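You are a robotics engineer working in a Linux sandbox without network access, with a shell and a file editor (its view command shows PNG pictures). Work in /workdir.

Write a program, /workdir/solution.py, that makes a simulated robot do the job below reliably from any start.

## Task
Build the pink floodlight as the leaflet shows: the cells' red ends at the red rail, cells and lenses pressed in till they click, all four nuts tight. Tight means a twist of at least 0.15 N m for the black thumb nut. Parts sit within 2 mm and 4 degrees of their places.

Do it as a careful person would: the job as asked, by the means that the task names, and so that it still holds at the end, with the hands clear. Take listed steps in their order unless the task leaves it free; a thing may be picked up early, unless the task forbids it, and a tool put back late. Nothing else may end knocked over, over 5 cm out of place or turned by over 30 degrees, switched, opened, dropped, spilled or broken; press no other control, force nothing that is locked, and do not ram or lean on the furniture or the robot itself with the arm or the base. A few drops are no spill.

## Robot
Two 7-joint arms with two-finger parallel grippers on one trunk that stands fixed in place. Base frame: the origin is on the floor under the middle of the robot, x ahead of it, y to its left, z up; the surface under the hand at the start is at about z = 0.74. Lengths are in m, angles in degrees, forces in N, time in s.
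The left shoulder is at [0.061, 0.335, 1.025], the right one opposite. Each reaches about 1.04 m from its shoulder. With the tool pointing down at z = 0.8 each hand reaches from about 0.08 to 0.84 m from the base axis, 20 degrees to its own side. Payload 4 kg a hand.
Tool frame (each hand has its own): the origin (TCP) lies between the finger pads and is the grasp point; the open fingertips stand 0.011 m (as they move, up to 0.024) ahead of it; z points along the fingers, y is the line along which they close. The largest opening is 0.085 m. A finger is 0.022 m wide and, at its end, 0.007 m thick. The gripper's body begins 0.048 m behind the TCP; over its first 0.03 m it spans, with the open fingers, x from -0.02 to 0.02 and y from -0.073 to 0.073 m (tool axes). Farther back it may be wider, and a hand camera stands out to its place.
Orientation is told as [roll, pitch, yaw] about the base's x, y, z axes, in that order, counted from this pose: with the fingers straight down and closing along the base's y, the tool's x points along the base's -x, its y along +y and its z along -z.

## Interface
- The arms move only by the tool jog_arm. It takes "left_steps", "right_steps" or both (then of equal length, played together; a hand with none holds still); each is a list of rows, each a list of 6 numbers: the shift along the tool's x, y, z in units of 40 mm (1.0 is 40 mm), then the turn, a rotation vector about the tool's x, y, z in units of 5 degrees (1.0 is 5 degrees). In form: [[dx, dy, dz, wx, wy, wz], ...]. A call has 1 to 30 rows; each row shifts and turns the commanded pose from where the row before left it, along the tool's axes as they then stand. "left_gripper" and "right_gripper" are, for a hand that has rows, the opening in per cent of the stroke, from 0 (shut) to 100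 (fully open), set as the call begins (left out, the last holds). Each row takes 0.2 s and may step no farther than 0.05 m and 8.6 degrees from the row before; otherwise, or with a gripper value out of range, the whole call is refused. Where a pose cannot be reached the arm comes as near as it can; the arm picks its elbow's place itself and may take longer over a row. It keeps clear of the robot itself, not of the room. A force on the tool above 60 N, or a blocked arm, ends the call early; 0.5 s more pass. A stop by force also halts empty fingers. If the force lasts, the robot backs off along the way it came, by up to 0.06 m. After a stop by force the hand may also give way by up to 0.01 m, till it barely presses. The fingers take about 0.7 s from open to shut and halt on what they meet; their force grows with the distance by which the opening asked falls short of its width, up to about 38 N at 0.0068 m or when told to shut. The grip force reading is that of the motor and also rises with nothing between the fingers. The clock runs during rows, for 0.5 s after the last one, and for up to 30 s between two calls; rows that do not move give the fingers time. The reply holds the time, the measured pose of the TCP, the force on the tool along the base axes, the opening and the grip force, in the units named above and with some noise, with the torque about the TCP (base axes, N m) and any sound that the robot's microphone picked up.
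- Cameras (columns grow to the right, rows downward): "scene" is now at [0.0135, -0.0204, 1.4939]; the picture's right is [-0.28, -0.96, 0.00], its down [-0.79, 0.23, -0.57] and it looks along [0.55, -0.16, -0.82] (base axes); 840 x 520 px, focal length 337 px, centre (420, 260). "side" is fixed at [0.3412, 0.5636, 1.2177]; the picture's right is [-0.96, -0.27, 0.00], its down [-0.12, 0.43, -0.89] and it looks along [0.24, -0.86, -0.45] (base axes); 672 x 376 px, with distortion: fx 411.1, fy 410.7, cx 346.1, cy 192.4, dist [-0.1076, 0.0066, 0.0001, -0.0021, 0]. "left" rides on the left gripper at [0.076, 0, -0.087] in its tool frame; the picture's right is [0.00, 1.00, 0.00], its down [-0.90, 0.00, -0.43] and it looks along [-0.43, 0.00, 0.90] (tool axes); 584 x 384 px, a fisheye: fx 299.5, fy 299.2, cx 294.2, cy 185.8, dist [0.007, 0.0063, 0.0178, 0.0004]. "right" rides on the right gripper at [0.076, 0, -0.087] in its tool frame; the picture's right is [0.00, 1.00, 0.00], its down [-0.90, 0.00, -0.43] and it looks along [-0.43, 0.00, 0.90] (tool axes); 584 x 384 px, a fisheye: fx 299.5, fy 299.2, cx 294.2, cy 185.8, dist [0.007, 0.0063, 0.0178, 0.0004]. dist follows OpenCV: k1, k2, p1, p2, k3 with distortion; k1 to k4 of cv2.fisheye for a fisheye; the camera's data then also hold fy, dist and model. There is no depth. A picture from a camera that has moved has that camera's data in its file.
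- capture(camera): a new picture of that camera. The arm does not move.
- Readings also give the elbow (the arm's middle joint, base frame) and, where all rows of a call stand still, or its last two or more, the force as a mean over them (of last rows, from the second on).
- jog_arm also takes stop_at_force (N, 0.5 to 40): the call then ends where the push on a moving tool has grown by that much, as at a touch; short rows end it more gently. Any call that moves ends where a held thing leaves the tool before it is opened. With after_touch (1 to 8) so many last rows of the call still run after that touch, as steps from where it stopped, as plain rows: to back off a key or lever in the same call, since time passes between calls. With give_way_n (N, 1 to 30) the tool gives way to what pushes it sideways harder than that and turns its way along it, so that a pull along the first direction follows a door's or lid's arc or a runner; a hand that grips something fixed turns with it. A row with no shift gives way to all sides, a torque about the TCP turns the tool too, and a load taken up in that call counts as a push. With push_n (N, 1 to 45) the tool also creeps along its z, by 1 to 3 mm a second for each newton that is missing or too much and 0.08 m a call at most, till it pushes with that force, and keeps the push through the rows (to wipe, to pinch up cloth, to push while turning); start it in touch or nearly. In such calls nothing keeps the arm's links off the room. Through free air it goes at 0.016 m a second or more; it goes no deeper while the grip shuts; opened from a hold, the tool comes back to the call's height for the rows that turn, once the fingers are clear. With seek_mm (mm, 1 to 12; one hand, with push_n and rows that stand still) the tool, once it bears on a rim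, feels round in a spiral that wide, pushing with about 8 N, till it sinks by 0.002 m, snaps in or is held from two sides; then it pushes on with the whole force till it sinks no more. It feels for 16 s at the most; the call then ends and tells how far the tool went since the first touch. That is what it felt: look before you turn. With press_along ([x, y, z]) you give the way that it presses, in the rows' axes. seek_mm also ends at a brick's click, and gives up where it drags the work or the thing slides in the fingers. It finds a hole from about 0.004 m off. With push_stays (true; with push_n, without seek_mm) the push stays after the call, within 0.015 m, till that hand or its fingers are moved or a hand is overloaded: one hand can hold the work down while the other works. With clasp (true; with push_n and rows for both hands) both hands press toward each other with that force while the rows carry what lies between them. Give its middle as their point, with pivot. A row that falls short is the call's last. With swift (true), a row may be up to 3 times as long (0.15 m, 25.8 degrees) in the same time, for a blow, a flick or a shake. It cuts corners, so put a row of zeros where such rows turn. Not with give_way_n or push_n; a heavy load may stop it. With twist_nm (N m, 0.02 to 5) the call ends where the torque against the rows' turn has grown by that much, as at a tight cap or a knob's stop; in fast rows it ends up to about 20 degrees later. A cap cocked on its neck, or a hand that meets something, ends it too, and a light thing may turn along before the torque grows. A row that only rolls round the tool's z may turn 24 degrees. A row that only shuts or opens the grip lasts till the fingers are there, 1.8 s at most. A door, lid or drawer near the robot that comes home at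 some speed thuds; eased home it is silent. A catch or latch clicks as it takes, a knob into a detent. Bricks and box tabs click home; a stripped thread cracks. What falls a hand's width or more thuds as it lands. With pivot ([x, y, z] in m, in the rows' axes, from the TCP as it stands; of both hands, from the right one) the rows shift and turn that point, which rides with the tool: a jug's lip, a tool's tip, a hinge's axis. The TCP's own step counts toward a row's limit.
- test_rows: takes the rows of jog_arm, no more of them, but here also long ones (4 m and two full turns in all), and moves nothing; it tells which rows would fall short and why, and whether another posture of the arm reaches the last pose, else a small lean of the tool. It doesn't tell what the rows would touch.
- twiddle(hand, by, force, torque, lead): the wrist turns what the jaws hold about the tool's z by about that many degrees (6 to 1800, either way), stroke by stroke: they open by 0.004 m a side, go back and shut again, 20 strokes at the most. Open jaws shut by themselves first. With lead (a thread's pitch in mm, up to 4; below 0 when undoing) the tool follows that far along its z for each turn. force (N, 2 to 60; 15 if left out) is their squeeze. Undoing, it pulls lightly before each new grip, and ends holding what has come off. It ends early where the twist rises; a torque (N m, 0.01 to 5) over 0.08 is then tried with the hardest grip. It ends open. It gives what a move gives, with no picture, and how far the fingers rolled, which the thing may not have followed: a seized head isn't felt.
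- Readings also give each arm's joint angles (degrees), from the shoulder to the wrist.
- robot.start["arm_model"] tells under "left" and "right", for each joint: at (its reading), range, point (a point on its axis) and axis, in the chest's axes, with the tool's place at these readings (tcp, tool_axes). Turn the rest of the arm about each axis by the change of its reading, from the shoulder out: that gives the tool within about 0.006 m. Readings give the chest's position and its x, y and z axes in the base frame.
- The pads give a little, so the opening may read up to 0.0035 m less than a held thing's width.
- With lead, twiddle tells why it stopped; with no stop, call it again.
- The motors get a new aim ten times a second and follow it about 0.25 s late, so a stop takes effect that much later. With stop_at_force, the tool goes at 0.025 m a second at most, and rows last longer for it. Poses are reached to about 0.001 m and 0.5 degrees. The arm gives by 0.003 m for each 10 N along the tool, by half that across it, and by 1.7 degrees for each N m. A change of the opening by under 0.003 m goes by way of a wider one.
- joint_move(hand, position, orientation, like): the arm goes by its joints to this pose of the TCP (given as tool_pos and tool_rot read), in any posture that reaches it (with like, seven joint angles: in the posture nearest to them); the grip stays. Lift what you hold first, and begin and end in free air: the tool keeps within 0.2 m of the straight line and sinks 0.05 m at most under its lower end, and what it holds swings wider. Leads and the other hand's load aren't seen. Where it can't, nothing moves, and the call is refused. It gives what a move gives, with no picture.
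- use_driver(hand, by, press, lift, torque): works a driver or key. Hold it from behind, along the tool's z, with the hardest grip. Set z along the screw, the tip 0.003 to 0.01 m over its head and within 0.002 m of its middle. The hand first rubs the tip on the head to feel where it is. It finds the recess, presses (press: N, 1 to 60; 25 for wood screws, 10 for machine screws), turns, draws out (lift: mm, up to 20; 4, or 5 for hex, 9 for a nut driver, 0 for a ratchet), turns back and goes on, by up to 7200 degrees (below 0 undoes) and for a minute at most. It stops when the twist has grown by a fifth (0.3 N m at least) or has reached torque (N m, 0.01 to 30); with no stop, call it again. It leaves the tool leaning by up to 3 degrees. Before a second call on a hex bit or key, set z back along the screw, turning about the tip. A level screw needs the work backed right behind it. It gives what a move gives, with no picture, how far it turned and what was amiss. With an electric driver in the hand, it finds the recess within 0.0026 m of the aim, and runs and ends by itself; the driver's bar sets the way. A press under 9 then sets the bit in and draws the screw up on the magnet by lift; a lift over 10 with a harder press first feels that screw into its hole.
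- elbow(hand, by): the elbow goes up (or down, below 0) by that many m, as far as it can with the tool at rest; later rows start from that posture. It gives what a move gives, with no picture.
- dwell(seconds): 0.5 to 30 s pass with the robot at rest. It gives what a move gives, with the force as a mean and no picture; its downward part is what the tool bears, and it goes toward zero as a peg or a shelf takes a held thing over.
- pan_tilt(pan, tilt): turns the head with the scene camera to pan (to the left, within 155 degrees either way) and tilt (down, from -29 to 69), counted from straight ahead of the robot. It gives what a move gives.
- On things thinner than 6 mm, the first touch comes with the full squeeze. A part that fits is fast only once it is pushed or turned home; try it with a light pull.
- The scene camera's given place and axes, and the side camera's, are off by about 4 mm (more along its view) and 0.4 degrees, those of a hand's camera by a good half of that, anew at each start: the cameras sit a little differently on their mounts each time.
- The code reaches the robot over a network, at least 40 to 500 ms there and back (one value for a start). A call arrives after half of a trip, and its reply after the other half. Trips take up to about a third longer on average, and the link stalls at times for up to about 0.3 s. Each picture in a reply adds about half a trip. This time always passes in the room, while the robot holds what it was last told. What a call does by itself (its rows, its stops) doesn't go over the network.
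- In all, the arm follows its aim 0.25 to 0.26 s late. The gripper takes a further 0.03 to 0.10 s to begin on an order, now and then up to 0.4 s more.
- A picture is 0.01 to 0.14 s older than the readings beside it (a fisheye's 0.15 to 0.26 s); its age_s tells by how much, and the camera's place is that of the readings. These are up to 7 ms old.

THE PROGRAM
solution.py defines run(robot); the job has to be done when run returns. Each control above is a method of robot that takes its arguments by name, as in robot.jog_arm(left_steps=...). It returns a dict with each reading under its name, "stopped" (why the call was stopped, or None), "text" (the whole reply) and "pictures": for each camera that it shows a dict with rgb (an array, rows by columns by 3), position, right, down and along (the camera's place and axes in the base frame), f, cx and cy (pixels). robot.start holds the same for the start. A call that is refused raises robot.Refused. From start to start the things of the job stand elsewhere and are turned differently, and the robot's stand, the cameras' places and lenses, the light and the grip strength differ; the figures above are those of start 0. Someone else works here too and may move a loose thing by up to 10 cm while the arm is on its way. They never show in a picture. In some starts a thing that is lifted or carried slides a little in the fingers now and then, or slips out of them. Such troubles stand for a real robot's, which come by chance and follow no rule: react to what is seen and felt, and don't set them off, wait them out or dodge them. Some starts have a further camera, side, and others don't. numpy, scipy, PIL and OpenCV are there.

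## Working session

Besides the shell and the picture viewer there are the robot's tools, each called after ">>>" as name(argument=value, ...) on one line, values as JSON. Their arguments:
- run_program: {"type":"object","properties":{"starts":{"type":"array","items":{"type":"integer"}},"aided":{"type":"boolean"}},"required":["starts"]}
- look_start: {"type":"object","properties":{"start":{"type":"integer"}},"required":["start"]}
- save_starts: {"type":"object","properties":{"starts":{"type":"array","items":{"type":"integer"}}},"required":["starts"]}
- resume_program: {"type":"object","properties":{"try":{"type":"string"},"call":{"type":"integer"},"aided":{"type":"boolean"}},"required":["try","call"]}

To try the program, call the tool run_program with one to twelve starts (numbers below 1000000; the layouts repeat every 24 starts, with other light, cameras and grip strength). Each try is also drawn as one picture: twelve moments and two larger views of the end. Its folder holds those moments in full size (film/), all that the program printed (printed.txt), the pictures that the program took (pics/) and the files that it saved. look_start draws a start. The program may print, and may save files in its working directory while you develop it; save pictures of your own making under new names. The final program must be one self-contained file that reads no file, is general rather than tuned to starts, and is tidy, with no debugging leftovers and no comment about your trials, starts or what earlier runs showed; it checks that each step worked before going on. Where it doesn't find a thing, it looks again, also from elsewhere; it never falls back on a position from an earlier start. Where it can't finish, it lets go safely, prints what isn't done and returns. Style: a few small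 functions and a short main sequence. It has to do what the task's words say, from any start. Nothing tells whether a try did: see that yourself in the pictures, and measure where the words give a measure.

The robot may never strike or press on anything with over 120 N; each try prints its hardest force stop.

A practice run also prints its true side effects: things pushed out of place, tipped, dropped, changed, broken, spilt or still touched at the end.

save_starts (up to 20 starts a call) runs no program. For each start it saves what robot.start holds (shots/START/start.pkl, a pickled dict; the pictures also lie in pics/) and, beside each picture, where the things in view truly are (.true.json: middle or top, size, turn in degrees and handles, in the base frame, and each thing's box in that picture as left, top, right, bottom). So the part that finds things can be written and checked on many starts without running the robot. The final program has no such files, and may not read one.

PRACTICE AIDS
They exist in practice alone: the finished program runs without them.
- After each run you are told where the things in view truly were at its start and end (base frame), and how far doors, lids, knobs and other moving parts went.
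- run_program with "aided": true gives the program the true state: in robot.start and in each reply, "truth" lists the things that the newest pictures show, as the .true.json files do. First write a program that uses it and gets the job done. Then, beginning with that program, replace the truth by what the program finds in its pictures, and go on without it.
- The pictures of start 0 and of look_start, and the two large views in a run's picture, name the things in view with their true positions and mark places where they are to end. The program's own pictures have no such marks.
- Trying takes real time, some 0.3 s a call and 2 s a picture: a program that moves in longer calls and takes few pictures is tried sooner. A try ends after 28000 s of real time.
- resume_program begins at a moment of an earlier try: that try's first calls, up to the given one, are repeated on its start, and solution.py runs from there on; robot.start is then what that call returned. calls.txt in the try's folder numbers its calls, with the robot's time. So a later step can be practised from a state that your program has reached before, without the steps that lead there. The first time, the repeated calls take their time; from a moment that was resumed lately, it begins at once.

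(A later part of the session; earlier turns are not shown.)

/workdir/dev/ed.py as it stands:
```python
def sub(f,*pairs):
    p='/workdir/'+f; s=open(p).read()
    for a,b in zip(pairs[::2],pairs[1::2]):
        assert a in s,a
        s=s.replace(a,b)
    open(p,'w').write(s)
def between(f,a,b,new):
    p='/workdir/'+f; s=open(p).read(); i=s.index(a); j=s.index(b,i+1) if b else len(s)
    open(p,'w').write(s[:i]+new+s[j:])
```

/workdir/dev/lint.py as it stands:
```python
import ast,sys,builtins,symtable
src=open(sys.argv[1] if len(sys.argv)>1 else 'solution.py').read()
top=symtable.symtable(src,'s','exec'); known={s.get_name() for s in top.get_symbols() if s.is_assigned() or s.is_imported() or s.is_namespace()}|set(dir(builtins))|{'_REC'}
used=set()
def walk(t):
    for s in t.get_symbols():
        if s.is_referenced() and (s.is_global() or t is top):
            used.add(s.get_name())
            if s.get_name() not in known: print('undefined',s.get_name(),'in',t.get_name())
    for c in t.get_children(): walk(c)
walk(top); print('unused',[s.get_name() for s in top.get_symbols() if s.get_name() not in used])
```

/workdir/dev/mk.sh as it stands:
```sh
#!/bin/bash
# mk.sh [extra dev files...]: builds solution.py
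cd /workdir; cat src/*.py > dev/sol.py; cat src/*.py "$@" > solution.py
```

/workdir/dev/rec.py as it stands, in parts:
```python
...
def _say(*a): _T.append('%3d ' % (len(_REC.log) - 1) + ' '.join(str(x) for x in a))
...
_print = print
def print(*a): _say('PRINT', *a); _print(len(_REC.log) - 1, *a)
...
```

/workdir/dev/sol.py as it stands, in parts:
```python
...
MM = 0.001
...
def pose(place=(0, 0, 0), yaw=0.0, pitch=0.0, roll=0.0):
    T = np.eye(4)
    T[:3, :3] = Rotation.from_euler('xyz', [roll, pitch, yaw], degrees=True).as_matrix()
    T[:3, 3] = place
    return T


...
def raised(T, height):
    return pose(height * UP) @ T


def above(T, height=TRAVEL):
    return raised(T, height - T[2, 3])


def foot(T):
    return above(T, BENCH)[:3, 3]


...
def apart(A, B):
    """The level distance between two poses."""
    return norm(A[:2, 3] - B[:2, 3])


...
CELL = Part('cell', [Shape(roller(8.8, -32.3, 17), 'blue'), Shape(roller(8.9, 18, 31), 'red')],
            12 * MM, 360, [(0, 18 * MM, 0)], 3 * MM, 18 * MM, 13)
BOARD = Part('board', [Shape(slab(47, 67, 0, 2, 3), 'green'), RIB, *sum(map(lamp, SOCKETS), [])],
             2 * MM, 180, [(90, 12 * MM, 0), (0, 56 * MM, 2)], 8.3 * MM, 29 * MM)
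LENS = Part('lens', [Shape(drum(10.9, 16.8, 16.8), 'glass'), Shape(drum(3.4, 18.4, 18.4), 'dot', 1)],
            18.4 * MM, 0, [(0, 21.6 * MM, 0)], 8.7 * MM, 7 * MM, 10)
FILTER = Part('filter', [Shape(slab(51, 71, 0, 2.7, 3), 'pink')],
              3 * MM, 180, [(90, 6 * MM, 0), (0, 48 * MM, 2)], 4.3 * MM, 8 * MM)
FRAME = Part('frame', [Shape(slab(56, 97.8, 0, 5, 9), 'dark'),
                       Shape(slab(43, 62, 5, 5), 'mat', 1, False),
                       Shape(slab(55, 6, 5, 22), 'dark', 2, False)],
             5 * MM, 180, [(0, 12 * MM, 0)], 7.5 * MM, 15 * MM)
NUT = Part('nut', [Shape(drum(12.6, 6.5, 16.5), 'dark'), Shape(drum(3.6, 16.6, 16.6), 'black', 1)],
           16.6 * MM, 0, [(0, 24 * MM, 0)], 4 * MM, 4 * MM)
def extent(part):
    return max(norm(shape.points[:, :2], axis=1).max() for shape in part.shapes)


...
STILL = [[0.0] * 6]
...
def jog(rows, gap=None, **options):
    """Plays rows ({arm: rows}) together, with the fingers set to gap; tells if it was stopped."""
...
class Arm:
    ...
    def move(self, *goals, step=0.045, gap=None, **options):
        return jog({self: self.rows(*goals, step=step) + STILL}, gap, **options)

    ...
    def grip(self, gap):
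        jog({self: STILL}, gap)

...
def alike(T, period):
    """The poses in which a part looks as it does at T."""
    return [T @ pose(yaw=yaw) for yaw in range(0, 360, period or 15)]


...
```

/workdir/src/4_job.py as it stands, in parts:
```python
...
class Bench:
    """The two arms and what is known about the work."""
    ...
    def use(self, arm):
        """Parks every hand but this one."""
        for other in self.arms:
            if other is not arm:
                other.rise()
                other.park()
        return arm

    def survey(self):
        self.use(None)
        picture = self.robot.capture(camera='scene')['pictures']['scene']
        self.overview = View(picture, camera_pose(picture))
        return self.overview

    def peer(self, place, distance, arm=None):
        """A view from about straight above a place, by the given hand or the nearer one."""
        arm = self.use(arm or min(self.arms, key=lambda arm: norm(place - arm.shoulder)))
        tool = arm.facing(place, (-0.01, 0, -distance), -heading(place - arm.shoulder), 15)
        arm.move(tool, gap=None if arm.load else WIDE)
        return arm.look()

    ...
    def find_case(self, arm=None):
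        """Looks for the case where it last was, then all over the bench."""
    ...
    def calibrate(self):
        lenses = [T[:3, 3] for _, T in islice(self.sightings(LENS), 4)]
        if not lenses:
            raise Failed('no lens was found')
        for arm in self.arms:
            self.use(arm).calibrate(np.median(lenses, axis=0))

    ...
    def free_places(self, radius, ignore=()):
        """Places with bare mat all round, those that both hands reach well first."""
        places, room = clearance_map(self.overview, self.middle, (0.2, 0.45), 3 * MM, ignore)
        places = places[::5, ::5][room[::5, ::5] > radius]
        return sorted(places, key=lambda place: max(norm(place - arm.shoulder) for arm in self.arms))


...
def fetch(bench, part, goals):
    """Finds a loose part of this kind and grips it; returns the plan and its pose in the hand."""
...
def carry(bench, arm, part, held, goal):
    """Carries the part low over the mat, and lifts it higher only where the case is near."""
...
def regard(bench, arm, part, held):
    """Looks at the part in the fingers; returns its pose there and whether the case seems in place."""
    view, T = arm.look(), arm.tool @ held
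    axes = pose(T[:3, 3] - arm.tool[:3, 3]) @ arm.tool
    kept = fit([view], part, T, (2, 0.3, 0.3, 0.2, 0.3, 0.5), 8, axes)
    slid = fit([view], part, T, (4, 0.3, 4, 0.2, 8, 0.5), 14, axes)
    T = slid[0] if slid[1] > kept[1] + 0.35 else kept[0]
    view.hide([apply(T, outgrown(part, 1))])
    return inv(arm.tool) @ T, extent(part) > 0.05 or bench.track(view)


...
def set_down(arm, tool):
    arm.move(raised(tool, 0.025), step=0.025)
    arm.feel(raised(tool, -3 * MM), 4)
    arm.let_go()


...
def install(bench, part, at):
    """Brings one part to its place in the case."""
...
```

View /workdir/v/a.png

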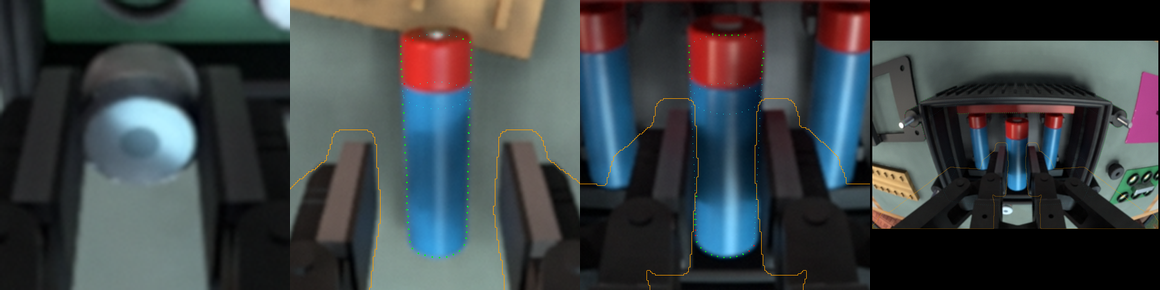

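```bash
cd /workdir/dev && cat > e.py <<'E'
from ed import *
f='src/4_job.py'
sub(f,'''    T = slid[0] if slid[1] > kept[1] + 0.35 else kept[0]
''','''    if slid[1] > max(0.85, kept[1] + 0.35):
        T = slid[0]
    elif kept[1] > 0.4:
        T = kept[0]
''')
E
python e.py; cat > x2.py <<'E'


def run(robot):
    bench = Bench(robot); bench.calibrate(); bench.find_case(); bench.middle = foot(bench.case) - (0.1, 0, 0)
    import os, re
    m = re.search(r'start(\d+)', os.getcwd()); seed = int(m.group(1)) if m else int(abs(sum(robot.start['left_tool_pos'])) * 1e4)
    rng = np.random.default_rng(seed); U = rng.uniform; _print('seed', seed, 'variant', seed % 3)
    def drop(part, x=None, y=0, yaw=0):
        try:
            bench.survey()
            if x is None:
                fp = bench.free_places(0.035); G = pose(fp[rng.integers(min(30, len(fp)))])
            else: G = bench.case @ pose((x * MM, y * MM, 0.05), yaw)
            for k in range(2):
                plan, held = fetch(bench, part, alike(G, part.period)); arm = plan.arm
                carry(bench, arm, part, held, plan.goal)
                if apart(plan.goal, G) < MM: break
                set_down(arm, plan.goal @ inv(held))
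            if x is None: arm.move(raised(plan.goal, 0.025) @ inv(held) @ pose((0, 0, 0.022)) @ pose(pitch=U(55, 65)) @ pose((0, 0, -0.022)))
            place = foot(arm.tool @ held); arm.load = 0; arm.grip(arm.gap + 0.012); jog({arm: STILL * 3}); arm.move(above(arm.aim, 0.93))
            _say('DROP', part.name, *place.round(4))
            for shift in ((0, 0, 0), (-0.03, 0.06, 0), (-0.03, -0.06, 0)): bench.peer(place + shift, 0.14 + 0.8 * extent(part), arm)
        except Failed as e: print(e); bench.use(None)
    def put(part):
        try: install(bench, part, (0, 0))
        except Failed as e: print(e)
    v = seed % 3
    if v == 0:
        drop(CELL, U(-25, 10), U(10, 50), U(-40, 40)); drop(CELL, U(-25, 10), U(-50, -10), U(-40, 40)); drop(LENS); drop(NUT); drop(NUT)
        drop(BOARD, U(-40, 0), U(-40, 0), U(-20, 20)); drop(FILTER, U(10, 25), U(-160, -110), U(-15, 15))
    elif v == 1:
        put(BOARD); drop(LENS, U(-40, 20), U(10, 50)); drop(LENS, U(-40, 20), U(-50, -10)); drop(LENS)
        drop(FILTER, U(0, 20), U(-110, -10), U(-15, 15)); drop(FRAME, U(10, 30), U(110, 170), U(-10, 10))
    else:
        drop(CELL, U(-45, 10), U(-50, 50), U(-60, 60)); drop(BOARD, U(-100, -60), U(-100, -40), U(-40, 40))
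        put(FILTER); drop(FRAME, U(0, 15), U(5, 70), U(-6, 6)); drop(NUT, U(-40, 30), U(-50, -20)); drop(NUT, U(-40, 30), U(30, 80))
    bench.use(None)
E
cd ..; dev/mk.sh dev/x2.py dev/rec.py; python dev/lint.py
```

```text
unused ['_restore']
```

>>> run_program(starts=[0,1,2,6,7,8,9,10], aided=true)

```text
start 0: the program ran to its end; ended at 345 s after 193 calls; force stops 0; side effects: none; picture: runs/024_start0/film.png
truly, at the start (base frame, m): floodlight case middle [0.683, -0.193, 0.775], turned -90.0 degrees; lamp board middle [0.528, -0.495, 0.748], turned 178.0 degrees; pink filter middle [0.72, -0.426, 0.746], turned -92.0 degrees; front frame middle [0.711, 0.03, 0.751], turned -86.0 degrees; lithium cell middle [0.483, 0.124, 0.749], turned -128.0 degrees; lithium cell middle [0.582, 0.067, 0.759], turned 91.0 degrees; lithium cell middle [0.49, 0.013, 0.749], turned 53.0 degrees; lamp lens middle [0.492, -0.092, 0.749], turned 11.0 degrees; lamp lens middle [0.471, -0.289, 0.749], turned -162.0 degrees; lamp lens middle [0.472, -0.186, 0.749], turned -113.0 degrees; lamp lens middle [0.557, -0.064, 0.749], turned -95.0 degrees; lamp lens middle [0.547, -0.123, 0.749], turned 150.0 degrees; lamp lens middle [0.578, -0.223, 0.749], turned -78.0 degrees; black thumb nut middle [0.485, -0.238, 0.748], turned -116.0 degrees; black thumb nut middle [0.479, -0.351, 0.748], turned -104.0 degrees; black thumb nut middle [0.622, -0.337, 0.748], turned -64.0 degrees
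truly, at the end (base frame, m): floodlight case middle [0.683, -0.193, 0.775], turned -90.0 degrees; lamp board middle [0.644, -0.199, 0.804], turned -109.0 degrees; pink filter middle [0.692, -0.356, 0.746], turned -68.0 degrees; front frame middle [0.711, 0.03, 0.751], turned -86.0 degrees; lithium cell middle [0.483, 0.124, 0.749], turned -128.0 degrees; lithium cell middle [0.67, -0.237, 0.765], turned -143.0 degrees; lithium cell middle [0.684, -0.194, 0.758], turned -1.0 degrees; lamp lens middle [0.457, 0.048, 0.749], turned -175.0 degrees; lamp lens middle [0.471, -0.289, 0.749], turned -162.0 degrees; lamp lens middle [0.472, -0.186, 0.749], turned -113.0 degrees; lamp lens middle [0.557, -0.064, 0.749], turned -95.0 degrees; lamp lens middle [0.547, -0.123, 0.749], turned 150.0 degrees; lamp lens middle [0.578, -0.223, 0.749], turned -78.0 degrees; black thumb nut middle [0.485, -0.238, 0.748], turned -116.0 degrees; black thumb nut middle [0.479, -0.351, 0.748], turned -104.0 degrees; black thumb nut middle [0.613, -0.342, 0.748], turned -67.0 degrees
seed 0 variant 0
real 430 cpu 15

start 1: the program ran to its end; ended at 265 s after 169 calls; force stops 0; side effects: none; picture: runs/024_start1/film.png
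truly, at the start (base frame, m): floodlight case middle [0.683, -0.052, 0.775], turned -90.0 degrees; lamp board middle [0.573, -0.309, 0.748], turned -83.0 degrees; pink filter middle [0.723, -0.277, 0.746], turned -90.0 degrees; front frame middle [0.701, 0.166, 0.751], turned -87.0 degrees; lithium cell middle [0.579, 0.334, 0.749], turned -139.0 degrees; lithium cell middle [0.495, 0.228, 0.749], turned 46.0 degrees; lithium cell middle [0.58, 0.147, 0.759], turned -102.0 degrees; lamp lens middle [0.453, 0.07, 0.749], turned -96.0 degrees; lamp lens middle [0.503, 0.034, 0.749], turned -70.0 degrees; lamp lens middle [0.48, -0.131, 0.749], turned 78.0 degrees; lamp lens middle [0.538, 0.072, 0.749], turned -168.0 degrees; lamp lens middle [0.513, -0.021, 0.749], turned -85.0 degrees; lamp lens middle [0.567, 0.025, 0.749], turned -72.0 degrees; black thumb nut middle [0.504, -0.087, 0.748], turned -86.0 degrees; black thumb nut middle [0.458, -0.063, 0.748], turned 45.0 degrees; black thumb nut middle [0.551, -0.1, 0.748], turned -90.0 degrees
truly, at the end (base frame, m): floodlight case middle [0.683, -0.052, 0.775], turned -90.0 degrees; lamp board middle [0.683, -0.051, 0.776], turned 90.0 degrees; pink filter middle [0.697, -0.116, 0.809], turned -91.0 degrees; front frame middle [0.689, 0.126, 0.786], turned -90.0 degrees; lithium cell middle [0.579, 0.334, 0.749], turned -139.0 degrees; lithium cell middle [0.495, 0.228, 0.749], turned 46.0 degrees; lithium cell middle [0.58, 0.147, 0.759], turned -102.0 degrees; lamp lens middle [0.453, 0.07, 0.749], turned -96.0 degrees; lamp lens middle [0.717, -0.031, 0.783], turned 159.0 degrees; lamp lens middle [0.48, -0.131, 0.749], turned 78.0 degrees; lamp lens middle [0.509, 0.014, 0.751], turned 134.0 degrees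; lamp lens middle [0.513, -0.021, 0.749], turned -85.0 degrees; lamp lens middle [0.678, -0.106, 0.782], turned -58.0 degrees; black thumb nut middle [0.504, -0.087, 0.748], turned -86.0 degrees; black thumb nut middle [0.458, -0.063, 0.748], turned 45.0 degrees; black thumb nut middle [0.551, -0.1, 0.748], turned -90.0 degrees
seed 1 variant 1
real 384 cpu 10

start 2: the program ran to its end; ended at 658 s after 437 calls; force stops 0; side effects: none; picture: runs/024_start2/film.png
truly, at the start (base frame, m): floodlight case middle [0.721, -0.022, 0.775], turned -80.0 degrees; lamp board middle [0.571, -0.35, 0.748], turned -24.0 degrees; pink filter middle [0.753, -0.27, 0.746], turned -43.0 degrees; front frame middle [0.747, 0.214, 0.751], turned -83.0 degrees; lithium cell middle [0.523, 0.3, 0.749], turned -20.0 degrees; lithium cell middle [0.619, 0.234, 0.759], turned 90.0 degrees; lithium cell middle [0.619, 0.192, 0.759], turned -90.0 degrees; lamp lens middle [0.553, 0.134, 0.749], turned -37.0 degrees; lamp lens middle [0.531, 0.081, 0.749], turned -89.0 degrees; lamp lens middle [0.483, -0.111, 0.749], turned -153.0 degrees; lamp lens middle [0.535, 0.008, 0.749], turned 111.0 degrees; lamp lens middle [0.58, 0.06, 0.749], turned -39.0 degrees; lamp lens middle [0.635, -0.098, 0.749], turned -97.0 degrees; black thumb nut middle [0.529, -0.064, 0.748], turned -90.0 degrees; black thumb nut middle [0.521, -0.175, 0.748], turned -116.0 degrees; black thumb nut middle [0.587, -0.064, 0.748], turned -90.0 degrees
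truly, at the end (base frame, m): floodlight case middle [0.698, -0.086, 0.775], turned -67.0 degrees; lamp board middle [0.601, -0.124, 0.766], turned -67.0 degrees; pink filter middle [0.756, -0.271, 0.746], turned -44.0 degrees; front frame middle [0.697, -0.079, 0.821], turned -69.0 degrees; lithium cell middle [0.523, 0.3, 0.749], turned -20.0 degrees; lithium cell middle [0.709, -0.04, 0.777], turned -9.0 degrees; lithium cell middle [0.619, 0.192, 0.759], turned -90.0 degrees; lamp lens middle [0.553, 0.134, 0.749], turned -37.0 degrees; lamp lens middle [0.531, 0.081, 0.749], turned -89.0 degrees; lamp lens middle [0.483, -0.111, 0.749], turned -153.0 degrees; lamp lens middle [0.535, 0.008, 0.749], turned 111.0 degrees; lamp lens middle [0.58, 0.06, 0.749], turned -39.0 degrees; lamp lens middle [0.631, -0.1, 0.749], turned -99.0 degrees; black thumb nut middle [0.682, -0.077, 0.755], turned 143.0 degrees; black thumb nut middle [0.715, -0.102, 0.755], turned -116.0 degrees; black thumb nut middle [0.587, -0.061, 0.749], turned -89.0 degrees
seed 2 variant 2
132 the filter does not go into its place; trying again
198 the filter does not go into its place; trying again
244 the filter does not go into its place; trying again
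290 the filter does not go into its place; trying again
336 the filter does not go into its place; trying again
345 a filter could not be fitted
real 881 cpu 27

start 6: the program ran to its end; ended at 354 s after 194 calls; force stops 0; side effects: none; picture: runs/024_start6/film.png
truly, at the start (base frame, m): floodlight case middle [0.719, -0.087, 0.775], turned -90.0 degrees; lamp board middle [0.579, -0.349, 0.748], turned -93.0 degrees; pink filter middle [0.761, -0.322, 0.746], turned -87.0 degrees; front frame middle [0.764, 0.182, 0.751], turned -103.0 degrees; lithium cell middle [0.53, 0.233, 0.749], turned 158.0 degrees; lithium cell middle [0.619, 0.163, 0.759], turned 90.0 degrees; lithium cell middle [0.619, 0.121, 0.759], turned -90.0 degrees; lamp lens middle [0.473, 0.081, 0.749], turned -50.0 degrees; lamp lens middle [0.556, 0.043, 0.749], turned -106.0 degrees; lamp lens middle [0.533, -0.054, 0.749], turned -68.0 degrees; lamp lens middle [0.658, 0.06, 0.749], turned -128.0 degrees; lamp lens middle [0.552, -0.125, 0.749], turned -82.0 degrees; lamp lens middle [0.598, -0.059, 0.749], turned -99.0 degrees; black thumb nut middle [0.516, -0.189, 0.748], turned 19.0 degrees; black thumb nut middle [0.481, -0.141, 0.748], turned -159.0 degrees; black thumb nut middle [0.642, -0.188, 0.748], turned -66.0 degrees
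truly, at the end (base frame, m): floodlight case middle [0.719, -0.087, 0.775], turned -90.0 degrees; lamp board middle [0.579, -0.35, 0.748], turned -95.0 degrees; pink filter middle [0.753, -0.291, 0.746], turned -43.0 degrees; front frame middle [0.764, 0.182, 0.751], turned -103.0 degrees; lithium cell middle [0.719, -0.049, 0.764], turned -76.0 degrees; lithium cell middle [0.71, -0.091, 0.764], turned -59.0 degrees; lithium cell middle [0.619, 0.121, 0.759], turned -90.0 degrees; lamp lens middle [0.473, 0.081, 0.749], turned -50.0 degrees; lamp lens middle [0.556, 0.043, 0.749], turned -106.0 degrees; lamp lens middle [0.533, -0.054, 0.749], turned -68.0 degrees; lamp lens middle [0.55, 0.1, 0.751], turned 34.0 degrees; lamp lens middle [0.552, -0.125, 0.749], turned -82.0 degrees; lamp lens middle [0.598, -0.059, 0.749], turned -99.0 degrees; black thumb nut middle [0.516, -0.189, 0.748], turned 19.0 degrees; black thumb nut middle [0.601, -0.02, 0.751], turned -170.0 degrees; black thumb nut middle [0.642, -0.188, 0.748], turned -66.0 degrees
seed 6 variant 0
179 a part slipped out of the right hand
193 a part slipped out of the right hand
real 434 cpu 17

start 7: the program ran to its end; ended at 269 s after 171 calls; force stops 0; side effects: none; picture: runs/024_start7/film.png
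truly, at the start (base frame, m): floodlight case middle [0.683, -0.052, 0.775], turned -90.0 degrees; lamp board middle [0.546, -0.37, 0.748], turned 24.0 degrees; pink filter middle [0.723, -0.277, 0.746], turned -90.0 degrees; front frame middle [0.727, 0.168, 0.751], turned -85.0 degrees; lithium cell middle [0.566, 0.283, 0.755], turned -159.0 degrees; lithium cell middle [0.483, 0.233, 0.749], turned 43.0 degrees; lithium cell middle [0.579, 0.16, 0.759], turned -83.0 degrees; lamp lens middle [0.5, 0.081, 0.749], turned -158.0 degrees; lamp lens middle [0.448, 0.054, 0.749], turned -45.0 degrees; lamp lens middle [0.47, 0.014, 0.749], turned 10.0 degrees; lamp lens middle [0.586, 0.043, 0.749], turned 110.0 degrees; lamp lens middle [0.526, -0.009, 0.749], turned -92.0 degrees; lamp lens middle [0.606, -0.089, 0.749], turned -99.0 degrees; black thumb nut middle [0.488, -0.046, 0.748], turned -45.0 degrees; black thumb nut middle [0.471, -0.186, 0.748], turned 134.0 degrees; black thumb nut middle [0.608, -0.195, 0.748], turned -94.0 degrees
truly, at the end (base frame, m): floodlight case middle [0.683, -0.052, 0.775], turned -90.0 degrees; lamp board middle [0.683, -0.052, 0.776], turned 90.0 degrees; pink filter middle [0.688, -0.075, 0.809], turned -79.0 degrees; front frame middle [0.706, 0.082, 0.787], turned -94.0 degrees; lithium cell middle [0.566, 0.283, 0.755], turned -159.0 degrees; lithium cell middle [0.483, 0.233, 0.749], turned 43.0 degrees; lithium cell middle [0.579, 0.16, 0.759], turned -83.0 degrees; lamp lens middle [0.5, 0.081, 0.749], turned -158.0 degrees; lamp lens middle [0.516, -0.044, 0.749], turned 108.0 degrees; lamp lens middle [0.707, -0.011, 0.781], turned 29.0 degrees; lamp lens middle [0.586, 0.043, 0.749], turned 110.0 degrees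; lamp lens middle [0.647, -0.07, 0.782], turned 62.0 degrees; lamp lens middle [0.606, -0.089, 0.749], turned -99.0 degrees; black thumb nut middle [0.487, -0.046, 0.748], turned -48.0 degrees; black thumb nut middle [0.471, -0.186, 0.748], turned 134.0 degrees; black thumb nut middle [0.608, -0.195, 0.748], turned -94.0 degrees
seed 7 variant 1
real 401 cpu 11

start 8: the program ran to its end; ended at 263 s after 167 calls; force stops 0; side effects: none; picture: runs/024_start8/film.png
truly, at the start (base frame, m): floodlight case middle [0.683, -0.123, 0.775], turned -90.0 degrees; lamp board middle [0.569, -0.343, 0.748], turned -111.0 degrees; pink filter middle [0.732, -0.358, 0.746], turned -105.0 degrees; front frame middle [0.722, 0.13, 0.751], turned -92.0 degrees; lithium cell middle [0.511, 0.243, 0.749], turned 133.0 degrees; lithium cell middle [0.593, 0.13, 0.759], turned 89.0 degrees; lithium cell middle [0.505, 0.05, 0.749], turned 34.0 degrees; lamp lens middle [0.488, -0.011, 0.749], turned 39.0 degrees; lamp lens middle [0.446, -0.037, 0.749], turned -180.0 degrees; lamp lens middle [0.452, -0.099, 0.749], turned -92.0 degrees; lamp lens middle [0.508, -0.086, 0.749], turned -85.0 degrees; lamp lens middle [0.551, -0.025, 0.749], turned -125.0 degrees; lamp lens middle [0.583, -0.101, 0.749], turned -64.0 degrees; black thumb nut middle [0.474, -0.174, 0.748], turned -83.0 degrees; black thumb nut middle [0.501, -0.25, 0.748], turned -117.0 degrees; black thumb nut middle [0.537, -0.181, 0.748], turned -105.0 degrees
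truly, at the end (base frame, m): floodlight case middle [0.684, -0.122, 0.775], turned -90.0 degrees; lamp board middle [0.563, -0.152, 0.748], turned -79.0 degrees; pink filter middle [0.684, -0.122, 0.796], turned -90.0 degrees; front frame middle [0.692, -0.092, 0.814], turned -94.0 degrees; lithium cell middle [0.694, -0.114, 0.757], turned -1.0 degrees; lithium cell middle [0.593, 0.13, 0.759], turned 89.0 degrees; lithium cell middle [0.505, 0.05, 0.749], turned 34.0 degrees; lamp lens middle [0.488, -0.011, 0.749], turned 39.0 degrees; lamp lens middle [0.446, -0.037, 0.749], turned -180.0 degrees; lamp lens middle [0.452, -0.099, 0.749], turned -92.0 degrees; lamp lens middle [0.504, -0.083, 0.749], turned -88.0 degrees; lamp lens middle [0.551, -0.025, 0.749], turned -125.0 degrees; lamp lens middle [0.617, -0.104, 0.749], turned -72.0 degrees; black thumb nut middle [0.652, 0.052, 0.749], turned 51.0 degrees; black thumb nut middle [0.716, -0.167, 0.813], turned -68.0 degrees; black thumb nut middle [0.512, -0.182, 0.748], turned -119.0 degrees
seed 8 variant 2
real 373 cpu 13

start 9: the program ran to its end; ended at 312 s after 184 calls; force stops 0; side effects: none; picture: runs/024_start9/film.png
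truly, at the start (base frame, m): floodlight case middle [0.683, -0.048, 0.775], turned -95.0 degrees; lamp board middle [0.567, -0.369, 0.748], turned 157.0 degrees; pink filter middle [0.723, -0.277, 0.746], turned -90.0 degrees; front frame middle [0.743, 0.216, 0.751], turned -93.0 degrees; lithium cell middle [0.472, 0.289, 0.749], turned -15.0 degrees; lithium cell middle [0.476, 0.101, 0.749], turned -91.0 degrees; lithium cell middle [0.589, 0.175, 0.759], turned -95.0 degrees; lamp lens middle [0.444, 0.044, 0.749], turned 173.0 degrees; lamp lens middle [0.502, 0.033, 0.749], turned -94.0 degrees; lamp lens middle [0.483, -0.05, 0.749], turned -156.0 degrees; lamp lens middle [0.628, 0.1, 0.749], turned -67.0 degrees; lamp lens middle [0.55, 0.055, 0.749], turned -92.0 degrees; lamp lens middle [0.568, -0.042, 0.749], turned -56.0 degrees; black thumb nut middle [0.472, -0.117, 0.748], turned -60.0 degrees; black thumb nut middle [0.494, -0.22, 0.748], turned -60.0 degrees; black thumb nut middle [0.554, -0.117, 0.748], turned -89.0 degrees
truly, at the end (base frame, m): floodlight case middle [0.683, -0.049, 0.775], turned -95.0 degrees; lamp board middle [0.569, -0.355, 0.748], turned 163.0 degrees; pink filter middle [0.705, -0.21, 0.774], turned -93.0 degrees; front frame middle [0.743, 0.216, 0.751], turned -93.0 degrees; lithium cell middle [0.667, -0.079, 0.763], turned -130.0 degrees; lithium cell middle [0.687, -0.035, 0.763], turned 116.0 degrees; lithium cell middle [0.589, 0.175, 0.759], turned -95.0 degrees; lamp lens middle [0.444, 0.044, 0.749], turned 173.0 degrees; lamp lens middle [0.502, 0.033, 0.749], turned -94.0 degrees; lamp lens middle [0.483, -0.05, 0.749], turned -156.0 degrees; lamp lens middle [0.533, 0.118, 0.751], turned 40.0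 degrees; lamp lens middle [0.55, 0.055, 0.749], turned -92.0 degrees; lamp lens middle [0.568, -0.042, 0.749], turned -56.0 degrees; black thumb nut middle [0.472, -0.117, 0.748], turned -60.0 degrees; black thumb nut middle [0.494, -0.22, 0.748], turned -60.0 degrees; black thumb nut middle [0.476, 0.193, 0.749], turned -167.0 degrees
seed 9 variant 0
160 a part slipped out of the right hand
real 414 cpu 16

start 10: the program ran to its end; ended at 277 s after 156 calls; force stops 0; side effects: none; picture: runs/024_start10/film.png
truly, at the start (base frame, m): floodlight case middle [0.719, -0.158, 0.775], turned -90.0 degrees; lamp board middle [0.588, -0.477, 0.748], turned -101.0 degrees; pink filter middle [0.759, -0.383, 0.746], turned -90.0 degrees; front frame middle [0.749, 0.079, 0.751], turned -72.0 degrees; lithium cell middle [0.622, 0.242, 0.749], turned -30.0 degrees; lithium cell middle [0.512, 0.052, 0.749], turned 77.0 degrees; lithium cell middle [0.625, 0.054, 0.759], turned -84.0 degrees; lamp lens middle [0.561, -0.061, 0.749], turned -135.0 degrees; lamp lens middle [0.519, -0.091, 0.749], turned -75.0 degrees; lamp lens middle [0.498, -0.161, 0.749], turned -85.0 degrees; lamp lens middle [0.58, -0.011, 0.749], turned 154.0 degrees; lamp lens middle [0.618, -0.063, 0.749], turned -160.0 degrees; lamp lens middle [0.595, -0.11, 0.749], turned -83.0 degrees; black thumb nut middle [0.517, -0.209, 0.748], turned 105.0 degrees; black thumb nut middle [0.549, -0.335, 0.748], turned -6.0 degrees; black thumb nut middle [0.6, -0.243, 0.748], turned -114.0 degrees
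truly, at the end (base frame, m): floodlight case middle [0.719, -0.158, 0.775], turned -90.0 degrees; lamp board middle [0.719, -0.159, 0.776], turned 90.0 degrees; pink filter middle [0.732, -0.184, 0.808], turned 88.0 degrees; front frame middle [0.756, 0.028, 0.779], turned -92.0 degrees; lithium cell middle [0.622, 0.242, 0.749], turned -30.0 degrees; lithium cell middle [0.512, 0.052, 0.749], turned 77.0 degrees; lithium cell middle [0.625, 0.054, 0.759], turned -84.0 degrees; lamp lens middle [0.682, -0.138, 0.782], turned 74.0 degrees; lamp lens middle [0.519, -0.091, 0.749], turned -75.0 degrees; lamp lens middle [0.652, -0.017, 0.751], turned -45.0 degrees; lamp lens middle [0.58, -0.011, 0.749], turned 154.0 degrees; lamp lens middle [0.524, -0.032, 0.749], turned -157.0 degrees; lamp lens middle [0.595, -0.11, 0.749], turned -83.0 degrees; black thumb nut middle [0.517, -0.209, 0.748], turned 105.0 degrees; black thumb nut middle [0.549, -0.335, 0.748], turned -6.0 degrees; black thumb nut middle [0.6, -0.243, 0.748], turned -114.0 degrees
seed 10 variant 1
87 the lens is no longer where it was
real 399 cpu 10
```

```bash
cd /workdir && ls && ls dev && wc -l src/*.py
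```

```text
dev
pics
runs
shots
solution.py
src
start0
v
a1.py
a2.py
a3.py
a4.py
base.py
cam.py
dims.py
e.py
e1.py
e2.py
e3.py
e4.py
e5.py
e6.py
e7.py
ed.py
fl.py
fl2.py
g0.py
g1.py
g2.py
geo.py
lint.py
load.py
look.py
lst.py
mk.sh
mos.py
moved.py
ov.py
rec.py
sol.py
sol_old.py
sum.sh
t1.py
t10.py
t11.py
t12.py
t13.py
t14.py
t15.py
t16.py
t17.py
t18.py
t19.py
t2.py
t20.py
t21.py
t22.py
t23.py
t24.py
t25.py
t26.py
t27.py
t28.py
t29.py
t3.py
t30.py
t31.py
t4.py
t5.py
t6.py
t7.py
t8.py
t9.py
tile.py
tr.sh
x1.py
x2.py
  219 src/1_parts.py
  242 src/2_vision.py
  251 src/3_arm.py
  438 src/4_job.py
 1150 total
```

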